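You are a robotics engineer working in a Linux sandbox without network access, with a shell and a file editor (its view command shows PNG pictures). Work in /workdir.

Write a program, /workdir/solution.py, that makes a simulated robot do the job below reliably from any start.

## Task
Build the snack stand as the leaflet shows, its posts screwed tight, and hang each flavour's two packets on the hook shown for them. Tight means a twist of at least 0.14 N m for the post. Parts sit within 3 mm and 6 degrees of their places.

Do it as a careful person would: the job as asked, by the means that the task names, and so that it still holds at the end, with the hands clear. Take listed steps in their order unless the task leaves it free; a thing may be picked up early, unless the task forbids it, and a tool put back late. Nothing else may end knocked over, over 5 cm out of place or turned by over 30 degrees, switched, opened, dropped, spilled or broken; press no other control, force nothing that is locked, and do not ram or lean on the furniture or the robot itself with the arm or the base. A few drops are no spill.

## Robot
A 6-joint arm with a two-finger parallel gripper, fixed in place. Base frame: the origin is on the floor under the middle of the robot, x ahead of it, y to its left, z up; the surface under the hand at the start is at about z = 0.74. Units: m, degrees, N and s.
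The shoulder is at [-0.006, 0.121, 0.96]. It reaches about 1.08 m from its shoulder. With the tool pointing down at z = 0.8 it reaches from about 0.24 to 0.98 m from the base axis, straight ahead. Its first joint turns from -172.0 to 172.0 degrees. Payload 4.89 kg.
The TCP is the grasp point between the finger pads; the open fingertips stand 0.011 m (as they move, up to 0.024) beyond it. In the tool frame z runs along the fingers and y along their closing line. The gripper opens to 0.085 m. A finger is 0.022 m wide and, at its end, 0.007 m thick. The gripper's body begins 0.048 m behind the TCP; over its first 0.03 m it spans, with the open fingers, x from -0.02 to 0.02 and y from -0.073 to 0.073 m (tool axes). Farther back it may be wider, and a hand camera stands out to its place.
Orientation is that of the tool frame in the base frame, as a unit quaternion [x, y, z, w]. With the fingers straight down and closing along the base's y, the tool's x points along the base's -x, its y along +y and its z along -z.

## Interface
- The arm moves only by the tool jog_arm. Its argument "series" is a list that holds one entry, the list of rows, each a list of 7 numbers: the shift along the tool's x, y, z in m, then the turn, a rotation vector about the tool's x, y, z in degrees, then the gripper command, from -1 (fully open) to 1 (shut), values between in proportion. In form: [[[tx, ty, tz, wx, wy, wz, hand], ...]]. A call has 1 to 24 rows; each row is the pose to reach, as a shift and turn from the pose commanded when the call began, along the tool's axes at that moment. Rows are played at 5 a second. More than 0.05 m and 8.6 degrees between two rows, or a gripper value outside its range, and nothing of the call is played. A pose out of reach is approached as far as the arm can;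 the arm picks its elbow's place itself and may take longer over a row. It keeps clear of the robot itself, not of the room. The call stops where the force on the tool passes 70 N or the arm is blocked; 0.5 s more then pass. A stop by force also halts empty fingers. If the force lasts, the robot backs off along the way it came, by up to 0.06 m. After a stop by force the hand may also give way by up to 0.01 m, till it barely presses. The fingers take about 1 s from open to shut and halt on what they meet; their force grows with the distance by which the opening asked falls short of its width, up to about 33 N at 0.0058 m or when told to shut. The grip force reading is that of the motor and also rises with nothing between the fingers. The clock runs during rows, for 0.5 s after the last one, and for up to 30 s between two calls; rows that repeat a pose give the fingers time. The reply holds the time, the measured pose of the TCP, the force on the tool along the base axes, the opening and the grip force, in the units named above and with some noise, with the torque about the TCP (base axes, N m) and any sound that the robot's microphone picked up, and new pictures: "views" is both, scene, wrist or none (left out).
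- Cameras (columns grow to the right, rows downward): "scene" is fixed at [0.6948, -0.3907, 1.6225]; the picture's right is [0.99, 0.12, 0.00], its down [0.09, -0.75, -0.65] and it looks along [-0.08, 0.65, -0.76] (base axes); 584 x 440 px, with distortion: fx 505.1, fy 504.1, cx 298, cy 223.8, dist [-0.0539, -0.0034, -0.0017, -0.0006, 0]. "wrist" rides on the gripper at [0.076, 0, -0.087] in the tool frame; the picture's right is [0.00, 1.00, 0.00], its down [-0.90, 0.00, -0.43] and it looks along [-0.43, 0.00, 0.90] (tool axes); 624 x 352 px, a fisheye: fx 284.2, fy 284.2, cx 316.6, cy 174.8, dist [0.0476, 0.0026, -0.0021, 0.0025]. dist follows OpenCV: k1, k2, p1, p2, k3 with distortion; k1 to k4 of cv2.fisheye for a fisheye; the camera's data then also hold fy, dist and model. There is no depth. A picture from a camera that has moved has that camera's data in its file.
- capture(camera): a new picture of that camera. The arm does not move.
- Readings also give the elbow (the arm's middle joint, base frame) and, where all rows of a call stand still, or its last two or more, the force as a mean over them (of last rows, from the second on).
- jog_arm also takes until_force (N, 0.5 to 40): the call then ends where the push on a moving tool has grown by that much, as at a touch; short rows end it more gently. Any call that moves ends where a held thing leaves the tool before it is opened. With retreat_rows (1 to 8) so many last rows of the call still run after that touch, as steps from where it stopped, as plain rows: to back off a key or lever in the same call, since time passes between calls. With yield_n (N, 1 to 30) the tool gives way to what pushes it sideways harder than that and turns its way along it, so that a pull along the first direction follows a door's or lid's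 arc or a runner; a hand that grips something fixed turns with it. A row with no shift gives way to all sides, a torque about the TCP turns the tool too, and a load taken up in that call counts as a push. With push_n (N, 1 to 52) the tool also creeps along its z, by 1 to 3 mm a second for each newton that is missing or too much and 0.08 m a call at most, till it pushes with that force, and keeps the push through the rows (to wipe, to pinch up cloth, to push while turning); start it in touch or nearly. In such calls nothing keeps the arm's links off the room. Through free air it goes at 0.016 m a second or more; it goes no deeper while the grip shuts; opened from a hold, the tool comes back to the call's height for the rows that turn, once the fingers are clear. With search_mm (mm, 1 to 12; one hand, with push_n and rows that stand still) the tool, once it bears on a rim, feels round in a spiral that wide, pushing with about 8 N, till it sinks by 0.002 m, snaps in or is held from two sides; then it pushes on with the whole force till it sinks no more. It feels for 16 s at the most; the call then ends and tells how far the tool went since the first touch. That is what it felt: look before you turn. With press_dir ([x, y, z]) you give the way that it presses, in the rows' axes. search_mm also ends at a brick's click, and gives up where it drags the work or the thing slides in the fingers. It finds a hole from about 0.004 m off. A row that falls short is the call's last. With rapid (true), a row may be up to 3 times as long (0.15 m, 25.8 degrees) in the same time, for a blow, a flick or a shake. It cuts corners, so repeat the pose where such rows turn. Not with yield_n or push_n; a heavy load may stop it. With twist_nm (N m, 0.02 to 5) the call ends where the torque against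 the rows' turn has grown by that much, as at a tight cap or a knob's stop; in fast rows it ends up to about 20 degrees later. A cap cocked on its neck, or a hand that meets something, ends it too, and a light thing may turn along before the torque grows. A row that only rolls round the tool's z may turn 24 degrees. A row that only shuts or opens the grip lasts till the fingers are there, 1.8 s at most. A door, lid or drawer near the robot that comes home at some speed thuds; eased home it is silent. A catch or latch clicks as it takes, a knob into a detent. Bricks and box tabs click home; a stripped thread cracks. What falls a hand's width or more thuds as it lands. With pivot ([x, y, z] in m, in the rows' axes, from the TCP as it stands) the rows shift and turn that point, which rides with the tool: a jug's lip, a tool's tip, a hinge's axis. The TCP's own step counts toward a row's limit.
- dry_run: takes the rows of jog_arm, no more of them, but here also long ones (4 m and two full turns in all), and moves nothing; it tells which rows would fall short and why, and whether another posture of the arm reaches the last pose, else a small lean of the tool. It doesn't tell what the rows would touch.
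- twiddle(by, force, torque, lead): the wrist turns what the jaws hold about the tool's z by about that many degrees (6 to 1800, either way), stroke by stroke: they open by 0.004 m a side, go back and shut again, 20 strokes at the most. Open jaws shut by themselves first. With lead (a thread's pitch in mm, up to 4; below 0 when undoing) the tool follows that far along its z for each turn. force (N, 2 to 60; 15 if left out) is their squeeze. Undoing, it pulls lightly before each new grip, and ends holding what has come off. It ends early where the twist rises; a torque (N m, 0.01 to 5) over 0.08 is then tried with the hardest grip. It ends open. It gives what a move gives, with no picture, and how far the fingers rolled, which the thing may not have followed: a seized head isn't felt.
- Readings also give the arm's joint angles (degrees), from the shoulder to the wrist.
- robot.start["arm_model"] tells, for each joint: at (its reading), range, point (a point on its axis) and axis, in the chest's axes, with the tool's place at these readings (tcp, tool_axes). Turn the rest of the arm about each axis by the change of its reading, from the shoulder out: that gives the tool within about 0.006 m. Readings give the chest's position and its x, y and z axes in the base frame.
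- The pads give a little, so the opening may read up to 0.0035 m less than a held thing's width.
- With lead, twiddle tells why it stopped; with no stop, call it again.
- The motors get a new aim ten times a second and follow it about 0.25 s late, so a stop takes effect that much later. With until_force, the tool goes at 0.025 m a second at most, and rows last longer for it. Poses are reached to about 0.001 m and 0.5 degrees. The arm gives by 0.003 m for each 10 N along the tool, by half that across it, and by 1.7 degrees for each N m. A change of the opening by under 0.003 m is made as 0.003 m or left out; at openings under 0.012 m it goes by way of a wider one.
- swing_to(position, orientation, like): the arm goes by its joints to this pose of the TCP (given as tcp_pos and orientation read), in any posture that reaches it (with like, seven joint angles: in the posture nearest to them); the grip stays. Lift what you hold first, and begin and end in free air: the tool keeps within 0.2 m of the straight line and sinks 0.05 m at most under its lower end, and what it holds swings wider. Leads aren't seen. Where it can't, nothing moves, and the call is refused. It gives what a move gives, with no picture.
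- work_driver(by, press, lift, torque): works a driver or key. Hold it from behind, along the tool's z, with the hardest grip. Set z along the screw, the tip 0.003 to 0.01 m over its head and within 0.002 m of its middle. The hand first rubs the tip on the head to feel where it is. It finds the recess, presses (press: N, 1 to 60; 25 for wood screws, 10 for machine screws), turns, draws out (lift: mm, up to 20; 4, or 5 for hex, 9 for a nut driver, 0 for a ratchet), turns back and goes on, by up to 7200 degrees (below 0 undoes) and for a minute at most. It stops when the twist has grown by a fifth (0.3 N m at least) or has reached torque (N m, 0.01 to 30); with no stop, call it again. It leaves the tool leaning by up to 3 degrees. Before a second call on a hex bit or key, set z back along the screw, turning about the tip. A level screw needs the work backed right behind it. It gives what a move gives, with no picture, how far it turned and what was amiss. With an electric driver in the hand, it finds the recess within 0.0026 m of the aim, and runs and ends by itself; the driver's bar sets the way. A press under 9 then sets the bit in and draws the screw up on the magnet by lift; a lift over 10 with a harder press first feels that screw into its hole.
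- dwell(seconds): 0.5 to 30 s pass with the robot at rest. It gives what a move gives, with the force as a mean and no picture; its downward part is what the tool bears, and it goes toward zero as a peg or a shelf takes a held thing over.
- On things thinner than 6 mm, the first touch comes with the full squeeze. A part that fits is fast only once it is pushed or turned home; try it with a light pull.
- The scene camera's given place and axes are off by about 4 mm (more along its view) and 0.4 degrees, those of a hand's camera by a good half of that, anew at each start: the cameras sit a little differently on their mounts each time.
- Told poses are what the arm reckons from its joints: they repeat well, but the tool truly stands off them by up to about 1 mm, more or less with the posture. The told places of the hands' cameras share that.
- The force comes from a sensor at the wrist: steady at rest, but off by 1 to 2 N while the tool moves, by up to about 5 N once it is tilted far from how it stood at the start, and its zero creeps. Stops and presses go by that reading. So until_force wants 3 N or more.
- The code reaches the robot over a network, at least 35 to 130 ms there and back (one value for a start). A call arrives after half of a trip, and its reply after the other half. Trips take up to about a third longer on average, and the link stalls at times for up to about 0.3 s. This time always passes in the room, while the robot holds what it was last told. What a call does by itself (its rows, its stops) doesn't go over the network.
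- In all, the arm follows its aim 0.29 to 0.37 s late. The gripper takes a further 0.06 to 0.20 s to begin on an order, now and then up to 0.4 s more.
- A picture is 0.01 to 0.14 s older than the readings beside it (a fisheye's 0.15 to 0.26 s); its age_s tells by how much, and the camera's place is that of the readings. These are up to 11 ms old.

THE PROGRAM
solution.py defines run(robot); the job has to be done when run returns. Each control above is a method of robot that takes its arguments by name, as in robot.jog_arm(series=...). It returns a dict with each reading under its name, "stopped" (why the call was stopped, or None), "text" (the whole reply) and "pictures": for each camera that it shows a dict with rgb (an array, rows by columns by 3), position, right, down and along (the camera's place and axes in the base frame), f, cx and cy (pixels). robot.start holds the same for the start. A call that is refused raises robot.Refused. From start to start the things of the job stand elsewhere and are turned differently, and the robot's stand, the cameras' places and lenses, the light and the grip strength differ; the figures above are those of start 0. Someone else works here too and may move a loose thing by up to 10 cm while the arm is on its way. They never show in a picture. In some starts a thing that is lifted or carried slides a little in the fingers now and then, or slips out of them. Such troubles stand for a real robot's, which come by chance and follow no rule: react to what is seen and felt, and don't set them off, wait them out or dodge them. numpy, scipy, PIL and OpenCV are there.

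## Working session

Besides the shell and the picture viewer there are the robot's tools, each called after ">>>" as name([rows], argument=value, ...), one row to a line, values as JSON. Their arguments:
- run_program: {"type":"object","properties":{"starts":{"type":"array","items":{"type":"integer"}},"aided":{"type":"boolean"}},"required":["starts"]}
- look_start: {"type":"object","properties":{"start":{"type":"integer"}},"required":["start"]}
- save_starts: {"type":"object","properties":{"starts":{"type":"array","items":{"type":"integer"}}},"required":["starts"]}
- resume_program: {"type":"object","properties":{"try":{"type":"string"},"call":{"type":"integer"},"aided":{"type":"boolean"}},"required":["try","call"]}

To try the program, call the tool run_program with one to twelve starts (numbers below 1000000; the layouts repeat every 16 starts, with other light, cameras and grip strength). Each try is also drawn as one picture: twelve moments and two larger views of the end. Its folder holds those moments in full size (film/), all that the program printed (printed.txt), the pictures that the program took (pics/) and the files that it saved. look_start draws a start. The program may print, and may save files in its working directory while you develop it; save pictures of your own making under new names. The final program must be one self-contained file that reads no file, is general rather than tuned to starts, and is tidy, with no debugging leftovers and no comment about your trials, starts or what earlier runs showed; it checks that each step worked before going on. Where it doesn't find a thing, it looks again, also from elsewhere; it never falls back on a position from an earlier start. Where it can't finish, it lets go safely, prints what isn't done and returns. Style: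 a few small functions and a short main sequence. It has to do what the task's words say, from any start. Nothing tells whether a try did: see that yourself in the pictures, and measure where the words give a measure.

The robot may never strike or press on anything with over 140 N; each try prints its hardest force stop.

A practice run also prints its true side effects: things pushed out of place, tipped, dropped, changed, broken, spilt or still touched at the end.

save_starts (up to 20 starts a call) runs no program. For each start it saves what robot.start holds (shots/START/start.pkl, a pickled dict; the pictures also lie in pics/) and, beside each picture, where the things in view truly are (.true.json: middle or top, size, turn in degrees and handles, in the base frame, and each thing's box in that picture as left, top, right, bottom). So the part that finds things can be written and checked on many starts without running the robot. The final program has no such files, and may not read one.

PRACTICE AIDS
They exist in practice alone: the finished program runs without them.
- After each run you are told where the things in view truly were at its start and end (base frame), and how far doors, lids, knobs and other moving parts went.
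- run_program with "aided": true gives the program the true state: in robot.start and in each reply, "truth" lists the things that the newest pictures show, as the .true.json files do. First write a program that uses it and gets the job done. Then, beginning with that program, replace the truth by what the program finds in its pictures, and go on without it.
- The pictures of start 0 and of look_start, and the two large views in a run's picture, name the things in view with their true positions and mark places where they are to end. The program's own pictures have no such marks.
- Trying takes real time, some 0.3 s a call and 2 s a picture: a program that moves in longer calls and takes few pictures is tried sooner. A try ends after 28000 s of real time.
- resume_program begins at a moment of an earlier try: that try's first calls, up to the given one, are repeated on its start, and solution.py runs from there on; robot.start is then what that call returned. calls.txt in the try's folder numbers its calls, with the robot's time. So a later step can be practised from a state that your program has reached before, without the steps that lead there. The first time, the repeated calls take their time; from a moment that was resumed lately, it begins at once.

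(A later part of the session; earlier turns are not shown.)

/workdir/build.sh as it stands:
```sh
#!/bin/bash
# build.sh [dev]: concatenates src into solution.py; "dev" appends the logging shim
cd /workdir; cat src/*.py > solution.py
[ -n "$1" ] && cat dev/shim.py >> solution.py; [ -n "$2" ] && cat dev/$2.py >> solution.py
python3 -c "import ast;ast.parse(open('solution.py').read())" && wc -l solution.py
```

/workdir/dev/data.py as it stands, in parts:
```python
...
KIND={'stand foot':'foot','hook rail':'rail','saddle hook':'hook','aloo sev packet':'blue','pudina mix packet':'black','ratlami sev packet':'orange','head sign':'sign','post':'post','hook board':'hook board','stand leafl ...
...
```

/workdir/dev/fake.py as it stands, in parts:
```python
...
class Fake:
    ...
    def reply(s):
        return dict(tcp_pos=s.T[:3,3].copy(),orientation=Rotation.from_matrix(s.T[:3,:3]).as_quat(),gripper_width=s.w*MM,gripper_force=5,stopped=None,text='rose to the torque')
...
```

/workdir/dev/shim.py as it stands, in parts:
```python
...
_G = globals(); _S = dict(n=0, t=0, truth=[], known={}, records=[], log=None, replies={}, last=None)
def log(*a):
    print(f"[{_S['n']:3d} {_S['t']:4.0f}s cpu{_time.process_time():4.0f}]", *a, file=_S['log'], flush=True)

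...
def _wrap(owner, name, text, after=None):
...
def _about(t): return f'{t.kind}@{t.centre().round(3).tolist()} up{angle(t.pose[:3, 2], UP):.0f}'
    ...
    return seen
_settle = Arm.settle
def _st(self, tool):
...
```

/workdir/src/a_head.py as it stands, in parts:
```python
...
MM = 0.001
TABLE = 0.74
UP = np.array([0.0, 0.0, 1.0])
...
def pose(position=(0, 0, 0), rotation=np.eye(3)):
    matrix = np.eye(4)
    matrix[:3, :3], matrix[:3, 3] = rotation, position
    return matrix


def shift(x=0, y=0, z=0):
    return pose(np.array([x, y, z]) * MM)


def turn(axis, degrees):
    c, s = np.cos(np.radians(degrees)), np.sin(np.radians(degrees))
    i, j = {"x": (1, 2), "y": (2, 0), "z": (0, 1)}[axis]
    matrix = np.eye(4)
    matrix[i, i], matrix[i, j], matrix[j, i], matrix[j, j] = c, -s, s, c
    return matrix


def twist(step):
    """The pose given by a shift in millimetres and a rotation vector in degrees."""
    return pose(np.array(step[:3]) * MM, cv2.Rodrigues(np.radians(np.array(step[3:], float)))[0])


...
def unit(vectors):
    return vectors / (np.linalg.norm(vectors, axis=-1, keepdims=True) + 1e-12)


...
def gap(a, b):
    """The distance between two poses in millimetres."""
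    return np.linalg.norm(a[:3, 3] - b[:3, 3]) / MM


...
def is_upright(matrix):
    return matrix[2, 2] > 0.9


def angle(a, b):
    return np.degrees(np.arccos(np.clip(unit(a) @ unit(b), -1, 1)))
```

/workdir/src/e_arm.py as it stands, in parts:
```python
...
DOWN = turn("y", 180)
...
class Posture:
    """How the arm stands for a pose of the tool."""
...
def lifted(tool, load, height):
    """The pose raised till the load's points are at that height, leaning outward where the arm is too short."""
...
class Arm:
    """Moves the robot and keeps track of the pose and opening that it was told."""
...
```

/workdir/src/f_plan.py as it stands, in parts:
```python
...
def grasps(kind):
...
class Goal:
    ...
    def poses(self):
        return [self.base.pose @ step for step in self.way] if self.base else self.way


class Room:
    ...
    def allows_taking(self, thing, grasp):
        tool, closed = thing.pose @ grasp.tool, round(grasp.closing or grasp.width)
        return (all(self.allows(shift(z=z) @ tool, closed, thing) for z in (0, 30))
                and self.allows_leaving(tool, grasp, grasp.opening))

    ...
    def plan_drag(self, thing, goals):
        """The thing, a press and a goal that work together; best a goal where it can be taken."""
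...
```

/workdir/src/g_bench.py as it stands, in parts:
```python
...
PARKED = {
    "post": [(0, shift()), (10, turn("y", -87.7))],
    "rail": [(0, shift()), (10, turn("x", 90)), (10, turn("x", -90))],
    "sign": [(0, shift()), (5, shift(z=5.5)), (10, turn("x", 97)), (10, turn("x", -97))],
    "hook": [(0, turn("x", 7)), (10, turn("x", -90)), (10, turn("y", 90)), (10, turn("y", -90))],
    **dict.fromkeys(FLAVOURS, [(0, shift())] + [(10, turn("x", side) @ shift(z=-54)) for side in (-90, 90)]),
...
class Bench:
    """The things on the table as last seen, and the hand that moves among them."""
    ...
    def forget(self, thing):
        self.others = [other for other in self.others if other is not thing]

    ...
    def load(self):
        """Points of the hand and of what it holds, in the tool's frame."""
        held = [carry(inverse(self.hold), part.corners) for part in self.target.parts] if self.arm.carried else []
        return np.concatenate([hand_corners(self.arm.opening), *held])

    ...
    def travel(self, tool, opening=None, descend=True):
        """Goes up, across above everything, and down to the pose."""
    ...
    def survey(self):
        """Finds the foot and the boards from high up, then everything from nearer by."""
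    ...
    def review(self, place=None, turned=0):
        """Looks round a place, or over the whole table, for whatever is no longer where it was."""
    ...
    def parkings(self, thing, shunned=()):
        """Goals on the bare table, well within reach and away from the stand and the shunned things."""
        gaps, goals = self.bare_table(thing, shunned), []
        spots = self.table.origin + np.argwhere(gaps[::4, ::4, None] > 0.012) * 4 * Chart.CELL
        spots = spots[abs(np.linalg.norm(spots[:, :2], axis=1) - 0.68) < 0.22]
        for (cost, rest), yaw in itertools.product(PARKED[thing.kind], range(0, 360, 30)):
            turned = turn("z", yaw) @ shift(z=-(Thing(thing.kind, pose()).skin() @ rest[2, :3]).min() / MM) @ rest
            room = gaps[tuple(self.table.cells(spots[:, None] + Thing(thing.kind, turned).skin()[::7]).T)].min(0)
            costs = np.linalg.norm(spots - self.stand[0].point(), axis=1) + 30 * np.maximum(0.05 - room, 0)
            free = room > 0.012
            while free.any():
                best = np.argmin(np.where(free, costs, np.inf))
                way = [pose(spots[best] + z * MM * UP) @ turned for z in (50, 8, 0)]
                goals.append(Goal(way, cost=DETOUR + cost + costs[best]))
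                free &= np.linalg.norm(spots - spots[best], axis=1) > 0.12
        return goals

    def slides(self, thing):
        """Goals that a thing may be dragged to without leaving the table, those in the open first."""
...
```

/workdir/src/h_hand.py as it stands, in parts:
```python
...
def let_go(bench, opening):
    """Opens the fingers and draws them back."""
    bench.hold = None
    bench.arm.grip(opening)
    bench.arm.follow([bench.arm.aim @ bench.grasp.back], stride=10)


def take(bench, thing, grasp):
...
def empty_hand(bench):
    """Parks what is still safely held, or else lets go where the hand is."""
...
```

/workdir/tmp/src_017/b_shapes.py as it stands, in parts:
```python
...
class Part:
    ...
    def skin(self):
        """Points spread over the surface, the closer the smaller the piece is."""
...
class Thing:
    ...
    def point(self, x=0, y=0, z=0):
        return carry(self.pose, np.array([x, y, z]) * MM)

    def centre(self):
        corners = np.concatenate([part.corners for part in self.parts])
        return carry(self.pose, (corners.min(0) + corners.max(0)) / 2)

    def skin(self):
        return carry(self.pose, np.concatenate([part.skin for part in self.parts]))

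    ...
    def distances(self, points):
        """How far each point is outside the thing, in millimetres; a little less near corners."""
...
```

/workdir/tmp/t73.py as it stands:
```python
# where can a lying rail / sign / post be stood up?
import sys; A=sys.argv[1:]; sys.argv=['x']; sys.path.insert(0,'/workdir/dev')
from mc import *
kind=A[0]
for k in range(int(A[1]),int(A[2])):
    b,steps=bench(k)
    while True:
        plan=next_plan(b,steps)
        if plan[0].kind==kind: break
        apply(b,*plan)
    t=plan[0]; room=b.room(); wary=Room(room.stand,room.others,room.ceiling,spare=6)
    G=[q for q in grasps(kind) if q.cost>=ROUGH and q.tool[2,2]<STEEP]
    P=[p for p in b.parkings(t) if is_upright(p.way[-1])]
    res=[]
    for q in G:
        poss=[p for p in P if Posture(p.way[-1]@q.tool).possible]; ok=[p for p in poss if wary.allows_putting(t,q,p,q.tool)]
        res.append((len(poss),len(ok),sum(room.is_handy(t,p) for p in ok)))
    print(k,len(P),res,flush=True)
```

```bash
cd /workdir && python3 - <<'E'
def sub(f,a,b):
    s=open('src/'+f).read(); assert s.count(a)==1,(f,a,s.count(a)); open('src/'+f,'w').write(s.replace(a,b))
sub('g_bench.py','''        for (cost, rest), yaw in itertools.product(PARKED[thing.kind], range(0, 360, 30)):''','''        degrees, apart = (10, 0.04) if thing.kind in ("rail", "sign") else (30, 0.12)  # long things fit in few places
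        for (cost, rest), yaw in itertools.product(PARKED[thing.kind], range(0, 360, degrees)):''')
sub('g_bench.py','axis=1) > 0.12\n','axis=1) > apart\n')
E
export OMP_NUM_THREADS=1 OPENBLAS_NUM_THREADS=1; time (python3 tmp/t73.py rail 0 16 > tmp/f0.txt 2>&1 & python3 tmp/t73.py sign 0 16 > tmp/f1.txt 2>&1; wait); cat tmp/f0.txt tmp/f1.txt | cut -c1-130
```

```text
0 369 [(116, 14, 14), (124, 15, 15)]
1 435 [(189, 26, 26), (191, 23, 23)]
2 424 [(145, 18, 18), (147, 17, 17)]
3 319 [(114, 13, 12), (115, 13, 12)]
4 210 [(77, 4, 4), (81, 5, 5)]
5 535 [(246, 26, 26), (241, 27, 27)]
6 483 [(173, 17, 17), (181, 17, 17)]
7 670 [(251, 19, 19), (254, 19, 19)]
8 442 [(181, 21, 21), (179, 21, 21)]
9 454 [(176, 18, 18), (179, 18, 18)]
10 300 [(125, 11, 11), (125, 11, 11)]
11 247 [(87, 16, 16), (85, 17, 17)]
12 407 [(136, 19, 19), (140, 17, 17)]
13 655 [(209, 16, 16), (207, 17, 17)]
14 294 [(96, 7, 7), (96, 5, 5)]
15 369 [(154, 19, 19), (155, 21, 21)]
0 764 [(252, 11, 11), (255, 11, 11), (250, 3, 3), (250, 3, 3), (250, 3, 3), (250, 3, 3), (260, 11, 11), (263, 11, 11)]
1 914 [(414, 21, 21), (414, 21, 21), (372, 16, 14), (372, 16, 14), (368, 14, 14), (370, 14, 14), (402, 21, 21), (404, 21, 21)]
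2 852 [(306, 15, 15), (312, 15, 15), (280, 3, 3), (282, 3, 3), (278, 3, 3), (278, 3, 3), (302, 15, 15), (308, 15, 15)]
3 650 [(241, 6, 6), (244, 6, 6), (228, 3, 3), (229, 3, 3), (229, 2, 2), (231, 2, 2), (248, 5, 5), (250, 5, 5)]
4 532 [(198, 4, 4), (200, 4, 4), (200, 2, 2), (196, 2, 2), (203, 3, 3), (202, 3, 3), (208, 4, 4), (212, 4, 4)]
5 1098 [(507, 24, 24), (509, 24, 24), (470, 4, 4), (472, 4, 4), (466, 5, 5), (466, 5, 5), (510, 22, 22), (510, 22, 22)]
6 1004 [(368, 14, 14), (368, 14, 14), (338, 10, 9), (340, 10, 9), (352, 8, 8), (356, 8, 8), (362, 13, 13), (362, 13, 13)]
7 1388 [(516, 17, 17), (516, 17, 17), (486, 10, 10), (484, 10, 10), (500, 10, 10), (504, 10, 10), (522, 14, 14), (520, 14, 14)]
8 946 [(404, 21, 21), (404, 20, 20), (342, 10, 10), (342, 10, 10), (346, 10, 9), (346, 10, 9), (396, 17, 17), (398, 17, 17)]
9 956 [(420, 17, 17), (422, 17, 17), (340, 3, 3), (337, 3, 3), (356, 3, 3), (355, 3, 3), (406, 15, 15), (412, 15, 15)]
10 674 [(298, 9, 9), (296, 9, 9), (273, 2, 2), (274, 2, 2), (269, 2, 2), (268, 2, 2), (303, 11, 11), (304, 11, 11)]
11 494 [(173, 4, 4), (174, 4, 4), (188, 3, 3), (186, 3, 3), (188, 1, 1), (186, 1, 1), (175, 4, 4), (176, 4, 4)]
12 892 [(324, 18, 18), (324, 17, 17), (288, 8, 8), (288, 8, 8), (292, 7, 7), (290, 7, 7), (334, 18, 18), (334, 17, 17)]
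13 1392 [(460, 14, 14), (462, 14, 14), (447, 9, 7), (448, 9, 7), (455, 7, 6), (456, 6, 5), (452, 15, 15), (452, 15, 15)]
14 616 [(204, 1, 1), (206, 1, 1), (200, 1, 1), (201, 1, 1), (200, 1, 1), (201, 1, 1), (208, 1, 1), (210, 1, 1)]
15 842 [(384, 22, 22), (384, 22, 22), (310, 3, 3), (312, 3, 3), (298, 4, 4), (300, 4, 4), (382, 22, 22), (382, 22, 22)]
real	3m59.857s
user	5m21.800s
sys	0m3.945s
```

```bash
cd /workdir && python3 - <<'E'
s=open('dev/shim.py').read()
s=s.replace("_settle = Arm.settle",'''_drag = drag
def _true_near(kind, c):
    T = [t for n in sorted(_S['replies'])[-12:] for t in _S['replies'][n].get('truth', []) if _data.KIND.get(t['name']) == kind and n > _S.get('after', 0)]
    return np.array(min(T, key=lambda t: np.linalg.norm(c - t['centre']))['centre']) if T else np.full(3, np.nan)
def drag(b, t, p, g):
    c = t.centre(); step = g.way[-1][:3, 3] - t.point(); tool = t.pose @ p.tool
    log(f'drag {_about(t)} step {(step / MM).round()} lean {angle(-UP, tool[:3, 2]):.0f} pull {unit(step) @ -unit(tool[:3, 2] * (1, 1, 0)):.1f} cost {p.cost:.1f}')
    _drag(b, t, p, g); d = (_true_near(t.kind, c + step) - c) / MM; _S['after'] = 0
    log(f'dragged {t.kind} lean {angle(-UP, tool[:3, 2]):.0f} pull {unit(step) @ -unit(tool[:3, 2] * (1, 1, 0)):.1f} wanted {np.linalg.norm(step) / MM:.0f} got {d @ unit(step):.0f} true step {d.round()}')
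_wrap(Arm, 'wipe', lambda a, v: f"zero {a.reply['contact_force']} z {a.tool[2, 3]:.4f}", lambda r, a, v: _S.__setitem__('after', _S['n']))
_wrap(Arm, 'jog', None, lambda r, a, poses, **k: 'press_dir' in k and log('    wiped', (a.tool[:3, 3] - poses[-1][:3, 3]) / MM, 'F', a.reply['contact_force'], 'push', round(k['push_n'], 1), [l for l in a.reply['text'].split('\\n') if 'push' in l or 'gave' in l]))
_settle = Arm.settle''',1)
open('dev/shim.py','w').write(s)
E
cat > dev/x_drag.py <<'E'

def _trial(robot):
    b = Bench(robot); b.survey(); rng = np.random.default_rng(int(abs(b.stand[0].point()).sum() * 1e6)); arm = b.arm
    presses0 = presses
    for kind in rng.permutation(['hook', 'hook', 'blue', 'orange', 'sign', 'rail', 'post'])[:3]:
        try:
            room = b.room()
            t, q = next((t, q) for t in b.others if t.kind == kind and is_upright(t.pose) and b.stand[0].distances(t.skin()).min() > 20 for q in sorted(grasps(kind), key=lambda q: q.cost) if q.cost < 3 and room.allows_taking(t, q))
            take(b, t, q)
            tool = b.stand[0].pose @ shift(0, -10, 0) @ turn('z', rng.choice([0, 180])) @ DOWN
            if not Posture(tool).possible: tool = tool @ turn('z', 180)
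            tool = lifted(pose(tool[:3, 3]) @ twist([0, 0, 0, *(28 * unit(rng.normal(size=3) * (1, 1, 0)))]) @ pose(rotation=tool[:3, :3]), b.load(), TABLE + 0.05)
            b.travel(tool); let_go(b, 85); b.forget(t); b.review(tool[:3, 3])
            t = min((o for o in b.others if o.kind == kind), key=lambda o: gap(o.pose, tool))
            lean = rng.choice([20, 35, 45, 53, 45, 53])
            _G['presses'] = lambda th: [p for p in presses0(th) if abs(angle(-UP, (th.pose @ p.tool)[:3, 2]) - lean) < 1]
            plan = b.room().plan_drag(t, [g for g in b.slides(t) if gap(g.way[-1], t.pose) > 70])
            drag(b, *plan) if plan else log('no drag')
        except (Trouble, StopIteration, ValueError) as e:
            log('TROUBLE', repr(e)); empty_hand(b)
_run = _trial
E
./build.sh dev x_drag
```

```text
1954 solution.py
```

>>> run_program(starts=[120,1,2,5,6,7,9,12], aided=true)

```text
start 120: the program ran to its end; ended at 551 s after 246 calls; force stops 0; side effects: none; picture: runs/020_start120/film.png
truly, at the start (base frame, m): stand foot middle [0.672, 0.271, 0.751], turned -134.0 degrees; hook rail middle [0.429, 0.492, 0.762], turned -45.0 degrees; saddle hook middle [0.305, 0.47, 0.778], turned -45.0 degrees; saddle hook middle [0.355, 0.419, 0.778], turned -45.0 degrees; saddle hook middle [0.406, 0.368, 0.778], turned -45.0 degrees; aloo sev packet middle [0.745, 0.067, 0.804], turned 105.0 degrees; pudina mix packet middle [0.657, -0.088, 0.748], turned 157.0 degrees; ratlami sev packet middle [0.978, -0.087, 0.748], turned -145.0 degrees; aloo sev packet middle [0.702, 0.182, 0.75], turned 59.0 degrees; pudina mix packet middle [0.775, -0.017, 0.804], turned -45.0 degrees; ratlami sev packet middle [0.892, 0.026,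 0.804], turned -50.0 degrees; head sign middle [0.474, 0.538, 0.786], turned -45.0 degrees; post middle [0.846, 0.139, 0.833], turned -45.0 degrees; post middle [0.931, 0.054, 0.833], turned -45.0 degrees; packet board middle [0.832, 0.04, 0.754], turned -45.0 degrees
truly, at the end (base frame, m): stand foot middle [0.672, 0.271, 0.751], turned -134.0 degrees; hook rail middle [0.704, 0.311, 0.761], turned 52.0 degrees; saddle hook middle [0.287, 0.481, 0.778], turned -38.0 degrees; saddle hook middle [0.344, 0.437, 0.778], turned -38.0 degrees; saddle hook middle [0.401, 0.393, 0.778], turned -38.0 degrees; aloo sev packet middle [0.745, 0.067, 0.804], turned 105.0 degrees; pudina mix packet middle [0.657, -0.088, 0.748], turned 157.0 degrees; ratlami sev packet middle [0.978, -0.087, 0.748], turned -145.0 degrees; aloo sev packet middle [0.702, 0.182, 0.75], turned 59.0 degrees; pudina mix packet middle [0.775, -0.017, 0.804], turned -45.0 degrees; ratlami sev packet middle [0.892, 0.026, 0.804], turned -50.0 degrees; head sign middle [0.452, 0.577, 0.786], turned -34.0 degrees; post middle [0.846, 0.139, 0.833], turned -45.0 degrees; post middle [0.605, 0.329, 0.755], turned 9.0 degrees; packet board middle [0.832, 0.04, 0.754], turned -45.0 degrees; stand leaflet middle [0.848, 0.481, 0.873], turned -45.0 degrees
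calls 246 cpu 80

start 1: the program ran to its end; ended at 761 s after 342 calls; force stops 0; side effects: none; picture: runs/020_start1/film.png
truly, at the start (base frame, m): stand foot middle [0.681, 0.253, 0.751], turned 31.0 degrees; hook rail middle [0.433, 0.502, 0.762], turned -36.0 degrees; saddle hook middle [0.314, 0.462, 0.778], turned -36.0 degrees; saddle hook middle [0.372, 0.419, 0.778], turned -36.0 degrees; saddle hook middle [0.43, 0.376, 0.778], turned -36.0 degrees; aloo sev packet middle [0.832, -0.074, 0.804], turned -45.0 degrees; pudina mix packet middle [0.803, 0.115, 0.804], turned -21.0 degrees; ratlami sev packet middle [0.718, 0.04, 0.804], turned -45.0 degrees; aloo sev packet middle [0.828, 0.036, 0.804], turned -45.0 degrees; pudina mix packet middle [0.775, -0.017, 0.804], turned -45.0 degrees; ratlami sev packet middle [0.794, 0.018, 0.804], turned -39.0 degrees; head sign middle [0.471, 0.555, 0.786], turned -36.0 degrees; post middle [0.846, 0.139, 0.833], turned -45.0 degrees; post middle [0.931, 0.054, 0.833], turned -45.0 degrees; hook board middle [0.412, 0.474, 0.76], turned -36.0 degrees
truly, at the end (base frame, m): stand foot middle [0.681, 0.253, 0.751], turned 31.0 degrees; hook rail middle [0.433, 0.502, 0.762], turned -36.0 degrees; saddle hook middle [0.656, 0.362, 0.757], turned -153.0 degrees; saddle hook middle [0.372, 0.419, 0.778], turned -36.0 degrees; saddle hook middle [0.43, 0.377, 0.778], turned -36.0 degrees; aloo sev packet middle [0.825, -0.091, 0.804], turned -40.0 degrees; pudina mix packet middle [0.778, 0.092, 0.804], turned -10.0 degrees; ratlami sev packet middle [0.702, 0.011, 0.804], turned -40.0 degrees; aloo sev packet middle [0.812, 0.018, 0.804], turned -40.0 degrees; pudina mix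 packet middle [0.764, -0.04, 0.804], turned -40.0 degrees; ratlami sev packet middle [0.779, -0.004, 0.804], turned -33.0 degrees; head sign middle [0.709, 0.255, 0.754], turned -152.0 degrees; post middle [0.819, 0.121, 0.833], turned -40.0 degrees; post middle [0.769, 0.18, 0.751], turned 146.0 degrees; packet board middle [0.815, 0.021, 0.754], turned -40.0 degrees
calls 342 cpu 95

start 2: the program ran to its end; ended at 596 s after 241 calls; force stops 0; side effects: none; picture: runs/020_start2/film.png
truly, at the start (base frame, m): stand foot middle [0.584, 0.357, 0.751], turned -45.0 degrees; hook rail middle [0.358, 0.563, 0.762], turned -45.0 degrees; saddle hook middle [0.234, 0.541, 0.778], turned -45.0 degrees; saddle hook middle [0.285, 0.49, 0.778], turned -45.0 degrees; saddle hook middle [0.336, 0.439, 0.778], turned -45.0 degrees; aloo sev packet middle [0.689, 0.111, 0.804], turned 136.0 degrees; pudina mix packet middle [0.791, 0.134, 0.804], turned -32.0 degrees; ratlami sev packet middle [0.567, 0.02, 0.748], turned -71.0 degrees; aloo sev packet middle [0.757, 0.107, 0.804], turned -45.0 degrees; pudina mix packet middle [0.704, 0.054, 0.804], turned -45.0 degrees; ratlami sev packet middle [0.877, 0.054, 0.804], turned -42.0 degrees; head sign middle [0.404, 0.609, 0.786], turned -45.0 degrees; post middle [0.775, 0.209, 0.833], turned -45.0 degrees; post middle [0.86, 0.124, 0.833], turned -45.0 degrees; packet board middle [0.761, 0.11, 0.754], turned -45.0 degrees
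truly, at the end (base frame, m): stand foot middle [0.584, 0.357, 0.751], turned -45.0 degrees; hook rail middle [0.459, 0.279, 0.749], turned 145.0 degrees; saddle hook middle [0.228, 0.543, 0.778], turned -43.0 degrees; saddle hook middle [0.281, 0.494, 0.778], turned -43.0 degrees; saddle hook middle [0.333, 0.445, 0.778], turned -43.0 degrees; aloo sev packet middle [0.689, 0.111, 0.804], turned 136.0 degrees; pudina mix packet middle [0.791, 0.134, 0.804], turned -32.0 degrees; ratlami sev packet middle [0.567, 0.02, 0.748], turned -71.0 degrees; aloo sev packet middle [0.757, 0.107, 0.804], turned -45.0 degrees; pudina mix packet middle [0.704, 0.054, 0.804], turned -45.0 degrees; ratlami sev packet middle [0.707, 0.406, 0.748], turned 63.0 degrees; head sign middle [0.395, 0.618, 0.786], turned -43.0 degrees; post middle [0.577, 0.427, 0.757], turned 96.0 degrees; post middle [0.86, 0.124, 0.833], turned -45.0 degrees; stand leaflet middle [0.775, 0.549, 0.873], turned -45.0 degrees; hook board middle [0.327, 0.544, 0.76], turned -43.0 degrees
calls 241 cpu 71

start 5: the program ran to its end; ended at 850 s after 358 calls; force stops 0; side effects: none; picture: runs/020_start5/film.png
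truly, at the start (base frame, m): stand foot middle [0.705, 0.273, 0.751], turned -53.0 degrees; hook rail middle [0.464, 0.457, 0.762], turned -45.0 degrees; saddle hook middle [0.34, 0.435, 0.778], turned -45.0 degrees; saddle hook middle [0.391, 0.384, 0.778], turned -45.0 degrees; saddle hook middle [0.442, 0.333, 0.778], turned -45.0 degrees; aloo sev packet middle [0.986, -0.045, 0.804], turned 25.0 degrees; pudina mix packet middle [0.817, 0.117, 0.804], turned -10.0 degrees; ratlami sev packet middle [0.754, 0.004, 0.804], turned -45.0 degrees; aloo sev packet middle [0.863, 0.001, 0.804], turned -45.0 degrees; pudina mix packet middle [0.81, -0.052, 0.804], turned -45.0 degrees; ratlami sev packet middle [0.824, -0.209, 0.748], turned -55.0 degrees; head sign middle [0.51, 0.503, 0.786], turned -45.0 degrees; post middle [0.881, 0.103, 0.833], turned -45.0 degrees; post middle [0.966, 0.018, 0.833], turned -45.0 degrees
truly, at the end (base frame, m): stand foot middle [0.705, 0.273, 0.751], turned -53.0 degrees; hook rail middle [0.464, 0.457, 0.762], turned -45.0 degrees; saddle hook middle [0.552, 0.243, 0.746], turned -138.0 degrees; saddle hook middle [0.391, 0.384, 0.778], turned -45.0 degrees; saddle hook middle [0.66, 0.199, 0.751], turned 34.0 degrees; aloo sev packet middle [0.986, -0.045, 0.804], turned 25.0 degrees; pudina mix packet middle [0.817, 0.117, 0.804], turned -10.0 degrees; ratlami sev packet middle [0.754, 0.004, 0.804], turned -45.0 degrees; aloo sev packet middle [0.863, 0.001, 0.804], turned -45.0 degrees; pudina mix packet middle [0.81, -0.052, 0.804], turned -45.0 degrees; ratlami sev packet middle [0.824, -0.209, 0.748], turned -55.0 degrees; head sign middle [0.709, 0.287, 0.762], turned 125.0 degrees; post middle [0.881, 0.103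, 0.833], turned -45.0 degrees; post middle [0.966, 0.018, 0.833], turned -45.0 degrees; stand leaflet middle [0.846, 0.477, 0.873], turned -35.0 degrees; hook board middle [0.439, 0.432, 0.76], turned -45.0 degrees
calls 358 cpu 100

start 6: the program ran to its end; ended at 751 s after 317 calls; force stops 0; side effects: none; picture: runs/020_start6/film.png
truly, at the start (base frame, m): stand foot middle [0.564, 0.302, 0.751], turned 41.0 degrees; hook rail middle [0.358, 0.492, 0.762], turned -45.0 degrees; saddle hook middle [0.285, 0.419, 0.778], turned -45.0 degrees; saddle hook middle [0.336, 0.368, 0.778], turned -45.0 degrees; aloo sev packet middle [0.638, -0.101, 0.748], turned 102.0 degrees; pudina mix packet middle [0.527, -0.023, 0.748], turned 120.0 degrees; ratlami sev packet middle [0.704, 0.149, 0.804], turned 144.0 degrees; aloo sev packet middle [0.786, 0.07, 0.804], turned 24.0 degrees; pudina mix packet middle [0.852, -0.006, 0.804], turned 159.0 degrees; ratlami sev packet middle [0.736, 0.002, 0.804], turned -48.0 degrees; head sign middle [0.404, 0.538, 0.786], turned -45.0 degrees; post middle [0.775, 0.139, 0.833], turned -45.0 degrees; post middle [0.86, 0.054, 0.833], turned -45.0 degrees; packet board middle [0.761, 0.04, 0.754], turned -45.0 degrees
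truly, at the end (base frame, m): stand foot middle [0.565, 0.302, 0.751], turned 41.0 degrees; hook rail middle [0.646, 0.287, 0.752], turned 77.0 degrees; saddle hook middle [0.537, 0.385, 0.751], turned 142.0 degrees; saddle hook middle [0.289, 0.43, 0.778], turned -41.0 degrees; saddle hook middle [0.343, 0.384, 0.778], turned -41.0 degrees; aloo sev packet middle [0.638, -0.101, 0.748], turned 102.0 degrees; pudina mix packet middle [0.527, -0.023, 0.748], turned 120.0 degrees; ratlami sev packet middle [0.704, 0.149, 0.804], turned 144.0 degrees; aloo sev packet middle [0.567, 0.142, 0.748], turned 164.0 degrees; pudina mix packet middle [0.852, -0.006, 0.804], turned 159.0 degrees; ratlami sev packet middle [0.736, 0.002, 0.804], turned -48.0 degrees; head sign middle [0.398, 0.558, 0.786], turned -41.0 degrees; post middle [0.775, 0.139, 0.833], turned -45.0 degrees; post middle [0.86, 0.054, 0.833], turned -45.0 degrees; stand leaflet middle [0.775, 0.478, 0.873], turned -45.0 degrees; hook board middle [0.333, 0.482, 0.76], turned -41.0 degrees
calls 317 cpu 108

start 7: the program ran to its end; ended at 584 s after 240 calls; force stops 0; side effects: none; picture: runs/020_start7/film.png
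truly, at the start (base frame, m): stand foot middle [0.584, 0.344, 0.751], turned -40.0 degrees; hook rail middle [0.327, 0.538, 0.762], turned -36.0 degrees; saddle hook middle [0.209, 0.496, 0.778], turned -36.0 degrees; saddle hook middle [0.267, 0.454, 0.778], turned -36.0 degrees; saddle hook middle [0.326, 0.412, 0.778], turned -36.0 degrees; aloo sev packet middle [0.886, 0.063, 0.804], turned -58.0 degrees; pudina mix packet middle [0.665, 0.128, 0.804], turned -45.0 degrees; ratlami sev packet middle [0.641, 0.094, 0.804], turned -65.0 degrees; aloo sev packet middle [0.722, 0.071, 0.804], turned -45.0 degrees; pudina mix packet middle [0.669, 0.018, 0.804], turned -45.0 degrees; ratlami sev packet middle [0.757, 0.112, 0.804], turned -94.0 degrees; head sign middle [0.365, 0.591, 0.786], turned -36.0 degrees; post middle [0.74, 0.174, 0.833], turned -45.0 degrees; post middle [0.824, 0.089, 0.833], turned -45.0 degrees; hook board middle [0.307, 0.51, 0.76], turned -36.0 degrees; stand leaflet middle [0.778, 0.464, 0.873], turned -54.0 degrees
truly, at the end (base frame, m): stand foot middle [0.584, 0.344, 0.751], turned -40.0 degrees; hook rail middle [0.521, 0.356, 0.755], turned -34.0 degrees; saddle hook middle [0.579, 0.271, 0.754], turned 77.0 degrees; saddle hook middle [0.267, 0.454, 0.778], turned -36.0 degrees; saddle hook middle [0.326, 0.412, 0.778], turned -36.0 degrees; aloo sev packet middle [0.828, 0.024, 0.765], turned -55.0 degrees; pudina mix packet middle [0.665, 0.128, 0.804], turned -45.0 degrees; ratlami sev packet middle [0.641, 0.094, 0.804], turned -65.0 degrees; aloo sev packet middle [0.722, 0.071, 0.804], turned -45.0 degrees; pudina mix packet middle [0.669, 0.018, 0.804], turned -45.0 degrees; ratlami sev packet middle [0.757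, 0.112, 0.804], turned -94.0 degrees; head sign middle [0.365, 0.591, 0.786], turned -36.0 degrees; post middle [0.74, 0.174, 0.833], turned -45.0 degrees; post middle [0.824, 0.089, 0.833], turned -45.0 degrees; stand leaflet middle [0.778, 0.464, 0.873], turned -54.0 degrees; hook board middle [0.307, 0.51, 0.76], turned -36.0 degrees
calls 240 cpu 87

start 9: the program ran to its end; ended at 717 s after 308 calls; force stops 0; side effects: none; picture: runs/020_start9/film.png
truly, at the start (base frame, m): stand foot middle [0.629, 0.324, 0.751], turned 121.0 degrees; hook rail middle [0.393, 0.527, 0.762], turned -45.0 degrees; saddle hook middle [0.269, 0.505, 0.778], turned -45.0 degrees; saddle hook middle [0.32, 0.454, 0.778], turned -45.0 degrees; saddle hook middle [0.371, 0.404, 0.778], turned -45.0 degrees; aloo sev packet middle [0.916, 0.047, 0.804], turned 43.0 degrees; pudina mix packet middle [0.736, 0.128, 0.804], turned -45.0 degrees; ratlami sev packet middle [0.683, 0.075, 0.804], turned -45.0 degrees; aloo sev packet middle [0.749, 0.06, 0.804], turned 132.0 degrees; pudina mix packet middle [0.74, 0.018, 0.804], turned -45.0 degrees; ratlami sev packet middle [0.849, 0.015, 0.804], turned -45.0 degrees; head sign middle [0.439, 0.573, 0.786], turned -45.0 degrees; post middle [0.81, 0.174, 0.833], turned -45.0 degrees; post middle [0.895, 0.089, 0.833], turned -45.0 degrees; packet board middle [0.796, 0.075, 0.754], turned -45.0 degrees
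truly, at the end (base frame, m): stand foot middle [0.629, 0.324, 0.751], turned 121.0 degrees; hook rail middle [0.393, 0.528, 0.762], turned -45.0 degrees; saddle hook middle [0.567, 0.309, 0.754], turned -89.0 degrees; saddle hook middle [0.32, 0.455, 0.778], turned -45.0 degrees; saddle hook middle [0.371, 0.404, 0.778], turned -45.0 degrees; ratlami sev packet middle [0.683, 0.075, 0.804], turned -45.0 degrees; aloo sev packet middle [0.749, 0.06, 0.804], turned 132.0 degrees; pudina mix packet middle [0.74, 0.018, 0.804], turned -45.0 degrees; ratlami sev packet middle [0.761, 0.36, 0.748], turned -146.0 degrees; head sign middle [0.62, 0.374, 0.754], turned -61.0 degrees; post middle [0.81, 0.174, 0.833], turned -45.0 degrees; stand leaflet middle [0.827, 0.486, 0.873], turned -36.0 degrees; hook board middle [0.368, 0.503, 0.76], turned -45.0 degrees; packet board middle [0.796, 0.075, 0.754], turned -45.0 degrees
calls 308 cpu 93

start 12: the program ran to its end; ended at 623 s after 252 calls; force stops 0; side effects: none; picture: runs/020_start12/film.png
truly, at the start (base frame, m): stand foot middle [0.631, 0.32, 0.751], turned 35.0 degrees; hook rail middle [0.43, 0.493, 0.762], turned -47.0 degrees; saddle hook middle [0.306, 0.475, 0.778], turned -47.0 degrees; saddle hook middle [0.355, 0.422, 0.778], turned -47.0 degrees; saddle hook middle [0.404, 0.37, 0.778], turned -47.0 degrees; aloo sev packet middle [0.832, -0.074, 0.804], turned -45.0 degrees; pudina mix packet middle [0.771, 0.093, 0.804], turned -45.0 degrees; ratlami sev packet middle [0.594, 0.083, 0.748], turned 74.0 degrees; aloo sev packet middle [0.856, -0.047, 0.804], turned -49.0 degrees; pudina mix packet middle [1.07, 0.013, 0.748], turned -76.0 degrees; ratlami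 sev packet middle [0.921, 0.0, 0.804], turned -47.0 degrees; head sign middle [0.478, 0.537, 0.786], turned -47.0 degrees; post middle [0.846, 0.139, 0.833], turned -45.0 degrees; post middle [0.931, 0.054, 0.833], turned -45.0 degrees; hook board middle [0.405, 0.469, 0.76], turned -47.0 degrees
truly, at the end (base frame, m): stand foot middle [0.631, 0.32, 0.751], turned 35.0 degrees; hook rail middle [0.709, 0.299, 0.761], turned 84.0 degrees; saddle hook middle [0.306, 0.475, 0.778], turned -47.0 degrees; saddle hook middle [0.355, 0.422, 0.778], turned -47.0 degrees; saddle hook middle [0.404, 0.37, 0.778], turned -47.0 degrees; aloo sev packet middle [0.832, -0.074, 0.804], turned -45.0 degrees; pudina mix packet middle [0.771, 0.093, 0.804], turned -45.0 degrees; ratlami sev packet middle [0.594, 0.083, 0.748], turned 74.0 degrees; aloo sev packet middle [0.856, -0.047, 0.804], turned -49.0 degrees; pudina mix packet middle [1.07, 0.013, 0.748], turned -76.0 degrees; ratlami sev packet middle [0.622, 0.196, 0.748], turned 118.0 degrees; head sign middle [0.611, 0.271, 0.762], turned 47.0 degrees; post middle [0.846, 0.139, 0.833], turned -45.0 degrees; post middle [0.931, 0.054, 0.833], turned -45.0 degrees; stand leaflet middle [0.864, 0.467, 0.873], turned -46.0 degrees; hook board middle [0.405, 0.469, 0.76], turned -47.0 degrees
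calls 252 cpu 81
```

```bash
cd /workdir && ls runs | tail -20 && grep -ah "drag\|wipe\|TROUBLE" runs/020_start*/log.txt | cut -c1-220 | head -120
```

```text
017_start114
017_start115
017_start116
017_start117
017_start118
017_start119
017_start120
017_start121
017_start122
017_start123
018_start123
019_start123
020_start1
020_start12
020_start120
020_start2
020_start5
020_start6
020_start7
020_start9
[ 38  100s cpu  14] TROUBLE Trouble('the thing has slipped out of the fingers')
[110  254s cpu  33] no drag
[157  367s cpu  43] drag post@[0.768, 0.181, 0.752] up88 step [-57. -48.   0.] lean 35 pull -0.9 cost 2.1
[166  391s cpu  43] wipe zero [1.1, -0.5, -0.2] z 0.7895
[168  398s cpu  43]     wiped [  0.93   0.89 -16.4 ] F [3.5, 2.9, 4.0] push 3.8 []
[169  404s cpu  43]     wiped [0.53 0.7  0.9 ] F [5.0, 3.6, 3.3] push 3.8 []
[342  760s cpu  95] dragged post lean 35 pull -0.9 wanted 75 got -0 true step [ 1. -1. -1.]
[ 53  135s cpu  23] TROUBLE ValueError('min() iterable argument is empty')
[ 97  245s cpu  40] drag orange@[0.556, 0.324, 0.761] up86 step [  90. -156.    0.] lean 53 pull -0.9 cost 3.1
[107  276s cpu  41] wipe zero [-1.5, 1.0, -2.7] z 0.7957
[109  283s cpu  41]     wiped [-0.02  1.39 -6.74] F [-2.4, 2.4, 1.0] push 1.3 []
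[110  288s cpu  41]     wiped [-0.1  -1.24 -1.6 ] F [-2.3, -0.9, 0.2] push 1.3 []
[111  294s cpu  41]     wiped [ -0.3    1.06 -17.4 ] F [-2.4, 1.7, 1.2] push 1.3 []
[166  426s cpu  61] dragged orange lean 53 pull -0.9 wanted 180 got 142 true step [  67. -125.  -12.]
[210  522s cpu  71] drag sign@[0.675, 0.328, 0.769] up97 step [-92. -77.   0.] lean 20 pull -0.8 cost 1.3
[218  543s cpu  71] wipe zero [0.5, -1.2, 1.6] z 0.8051
[220  550s cpu  71]     wiped [  0.58  -0.1  -13.47] F [0.6, 1.9, 4.8] push 5.6 []
[221  556s cpu  71]     wiped [-0.84 -0.03 -9.4 ] F [0.9, -0.1, 3.1] push 5.6 []
[252  623s cpu  81] dragged sign lean 20 pull -0.8 wanted 120 got 86 true step [-64. -57.  -7.]
[ 76  173s cpu  27] drag post@[0.701, 0.315, 0.76] up88 step [-92.  77.   0.] lean 45 pull 0.8 cost 2.6
[ 85  200s cpu  27] wipe zero [0.8, -0.5, -0.2] z 0.7962
[ 87  207s cpu  27]     wiped [  1.67  -0.45 -23.82] F [2.7, -2.8, 3.9] push 3.8 []
[ 88  213s cpu  27]     wiped [-0.74 -0.17 -8.4 ] F [4.9, -3.7, 2.8] push 3.8 []
[207  470s cpu  64] dragged post lean 45 pull 0.8 wanted 120 got 83 true step [-96.  14.  -5.]
[217  491s cpu  64] TROUBLE Trouble('the thing has slipped out of the fingers')
[246  551s cpu  80] TROUBLE ValueError('min() iterable argument is empty')
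[ 74  191s cpu  30] drag rail@[0.518, 0.352, 0.753] up91 step [ -60. -104.    0.] lean 45 pull -0.5 cost 2.3
[ 82  216s cpu  30] wipe zero [0.7, 0.1, -1.8] z 0.7822
[ 84  223s cpu  30]     wiped [ 0.48  0.13 -9.76] F [1.6, 0.6, -1.1] push 2.2 []
[ 85  229s cpu  30]     wiped [ 0.6   0.16 -7.7 ] F [2.5, 1.0, 2.0] push 2.2 []
[116  303s cpu  43] dragged rail lean 45 pull -0.5 wanted 120 got 93 true step [-59. -73.  -4.]
[128  334s cpu  44] TROUBLE Trouble('the thing has slipped out of the fingers')
[196  479s cpu  61] drag post@[0.592, 0.399, 0.757] up90 step [-37.  65.   0.] lean 53 pull 0.5 cost 3.0
[206  510s cpu  61] wipe zero [-0.6, -0.8, 0.4] z 0.7922
[208  517s cpu  61]     wiped [ -0.27  -0.27 -13.63] F [0.1, -0.3, 1.2] push 4.4 []
[209  522s cpu  61]     wiped [ 1.55 -1.38 -4.6 ] F [3.1, -5.0, 6.3] push 4.4 []
[241  596s cpu  71] dragged post lean 53 pull 0.5 wanted 75 got 32 true step [-15.  28.   0.]
[113  259s cpu  36] drag hook@[0.628, 0.241, 0.759] up14 step [-113.  -41.    0.] lean 45 pull -0.2 cost 2.5
[122  286s cpu  36] wipe zero [2.4, -0.7, -1.7] z 0.7833
[124  293s cpu  36]     wiped [  1.     0.84 -17.97] F [3.6, 0.0, 0.4] push 2.3 []
[125  299s cpu  36]     wiped [ 0.28 -0.08 -0.2 ] F [3.0, 0.5, 2.5] push 2.3 []
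[158  379s cpu  48] dragged hook lean 45 pull -0.2 wanted 120 got 71 true step [-76.   2. -13.]
[224  521s cpu  67] drag hook@[0.659, 0.199, 0.751] up92 step [ -60. -104.    0.] lean 20 pull -0.5 cost 1.4
[233  545s cpu  67] wipe zero [0.3, -1.0, 1.2] z 0.7860
[235  552s cpu  67]     wiped [  0.31   0.38 -19.34] F [0.0, -0.7, 0.2] push 5.2 []
[236  558s cpu  67]     wiped [ 0.4   0.54 -3.2 ] F [1.5, 1.1, 5.3] push 5.2 []
[237  564s cpu  67]     wiped [-0.1  -0.86  0.1 ] F [1.6, 1.0, 4.3] push 5.2 []
[268  634s cpu  81] dragged hook lean 20 pull -0.5 wanted 120 got -0 true step [ 1. -0.  0.]
[313  737s cpu  92] drag sign@[0.71, 0.286, 0.762] up85 step [-13.  74.   0.] lean 53 pull 0.9 cost 3.0
[322  765s cpu  92] wipe zero [1.3, -0.2, -1.7] z 0.7921
[324  772s cpu  92]     wiped [  1.3   -0.97 -17.16] F [3.2, -3.9, 3.3] push 2.3 []
[325  778s cpu  92]     wiped [ 0.21  0.07 -0.1 ] F [3.4, -3.7, 3.3] push 2.3 []
[358  850s cpu 100] dragged sign lean 53 pull 0.9 wanted 75 got 1 true step [-1.  1.  0.]
[ 53  136s cpu  23] TROUBLE ValueError('min() iterable argument is empty')
[ 98  244s cpu  41] drag blue@[0.52, 0.287, 0.757] up91 step [  31. -177.    0.] lean 35 pull 0.2 cost 2.2
[106  266s cpu  41] wipe zero [1.6, 0.1, 1.0] z 0.7943
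[108  273s cpu  41]     wiped [ -0.46  -0.05 -11.39] F [0.8, 1.3, 3.9] push 5.0 []
[109  278s cpu  41]     wiped [0.19 0.42 0.  ] F [0.9, 1.2, 4.1] push 5.0 []
[110  284s cpu  41]     wiped [ 0.79 -1.18 -0.5 ] F [2.0, 0.7, 7.5] push 5.0 []
[111  289s cpu  41]     wiped [-0.21  0.82 -7.2 ] F [0.5, 0.9, 4.0] push 5.0 []
[164  409s cpu  62] dragged blue lean 35 pull 0.2 wanted 180 got 151 true step [  47. -145.   -9.]
[208  502s cpu  77] drag hook@[0.521, 0.318, 0.763] up7 step [ 31. 177.   0.] lean 53 pull -1.0 cost 2.8
[216  525s cpu  77] wipe zero [-0.6, -1.7, -1.1] z 0.7848
[218  532s cpu  77]     wiped [-0.18 -0.86 -9.5 ] F [-1.5, -3.0, 2.8] push 2.9 []
[219  538s cpu  77]     wiped [-0.31  0.38 -1.4 ] F [-1.1, -4.4, 1.8] push 2.9 []
[220  543s cpu  77]     wiped [ 0.19 -0.62 -5.5 ] F [-0.7, -6.3, 2.1] push 2.9 []
[221  548s cpu  77]     wiped [ 0.19 -1.12 -0.6 ] F [-1.4, -7.9, 3.9] push 2.9 []
[317  751s cpu 108] dragged hook lean 53 pull -1.0 wanted 180 got 69 true step [ 16.  67. -12.]
[ 38  100s cpu  15] TROUBLE Trouble('the thing has slipped out of the fingers')
[ 85  200s cpu  34] drag hook@[0.554, 0.342, 0.755] up89 step [ -90. -156.    0.] lean 35 pull -0.5 cost 2.2
[ 93  229s cpu  34] wipe zero [-0.1, -0.8, 0.4] z 0.7877
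[ 95  236s cpu  34]     wiped [  1.11   1.17 -15.43] F [1.4, 1.6, 4.8] push 4.4 []
[ 96  241s cpu  34]     wiped [-0.2  -0.33  0.  ] F [2.1, 1.8, 5.8] push 4.4 []
[ 97  247s cpu  34]     wiped [-0.5  -0.53 -8.6 ] F [1.1, 1.6, 3.0] push 4.4 []
[ 98  252s cpu  34]     wiped [-0.4   0.67  0.1 ] F [1.5, 1.4, 4.2] push 4.4 []
[172  416s cpu  58] dragged hook lean 35 pull -0.5 wanted 180 got 38 true step [ 23. -58.  -0.]
[240  584s cpu  87] TROUBLE ValueError('min() iterable argument is empty')
[ 70  164s cpu  24] drag sign@[0.59, 0.358, 0.781] up3 step [57. 48.  0.] lean 20 pull 0.8 cost 1.0
[ 77  184s cpu  24] wipe zero [-0.7, -1.3, 0.5] z 0.8451
[ 79  191s cpu  24]     wiped [  0.55   0.91 -22.76] F [-1.2, -1.5, 1.1] push 4.5 []
[ 80  196s cpu  24]     wiped [ -0.43  -0.2  -26.  ] F [-1.1, -1.0, 0.5] push 4.5 []
[111  258s cpu  32] dragged sign lean 20 pull 0.8 wanted 75 got 33 true step [ 30.  16. -27.]
[157  359s cpu  45] drag orange@[0.761, 0.36, 0.748] up91 step [ 37. -65.   0.] lean 20 pull -0.9 cost 1.5
[166  386s cpu  45] wipe zero [-1.1, 1.5, 0.2] z 0.7853
[168  393s cpu  45]     wiped [ -0.     1.02 -21.74] F [-2.3, 3.9, 5.1] push 4.2 []
[169  399s cpu  45]     wiped [-0.55 -0.42  0.  ] F [-2.9, 3.5, 5.5] push 4.2 []
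[201  467s cpu  56] dragged orange lean 20 pull -0.9 wanted 75 got 0 true step [-0. -0. -0.]
[245  563s cpu  73] drag hook@[0.552, 0.326, 0.752] up88 step [-113.  -41.    0.] lean 53 pull -0.9 cost 3.1
[253  590s cpu  74] wipe zero [-1.9, -2.7, 2.3] z 0.7838
[255  597s cpu  74]     wiped [ -0.06   0.54 -13.34] F [-1.5, -2.6, 2.3] push 6.3 []
[256  602s cpu  74]     wiped [ 0.68  0.62 -5.8 ] F [0.0, -1.6, 5.9] push 6.3 []
[308  717s cpu  93] dragged hook lean 53 pull -0.9 wanted 120 got -8 true step [ 15. -17.   2.]
```

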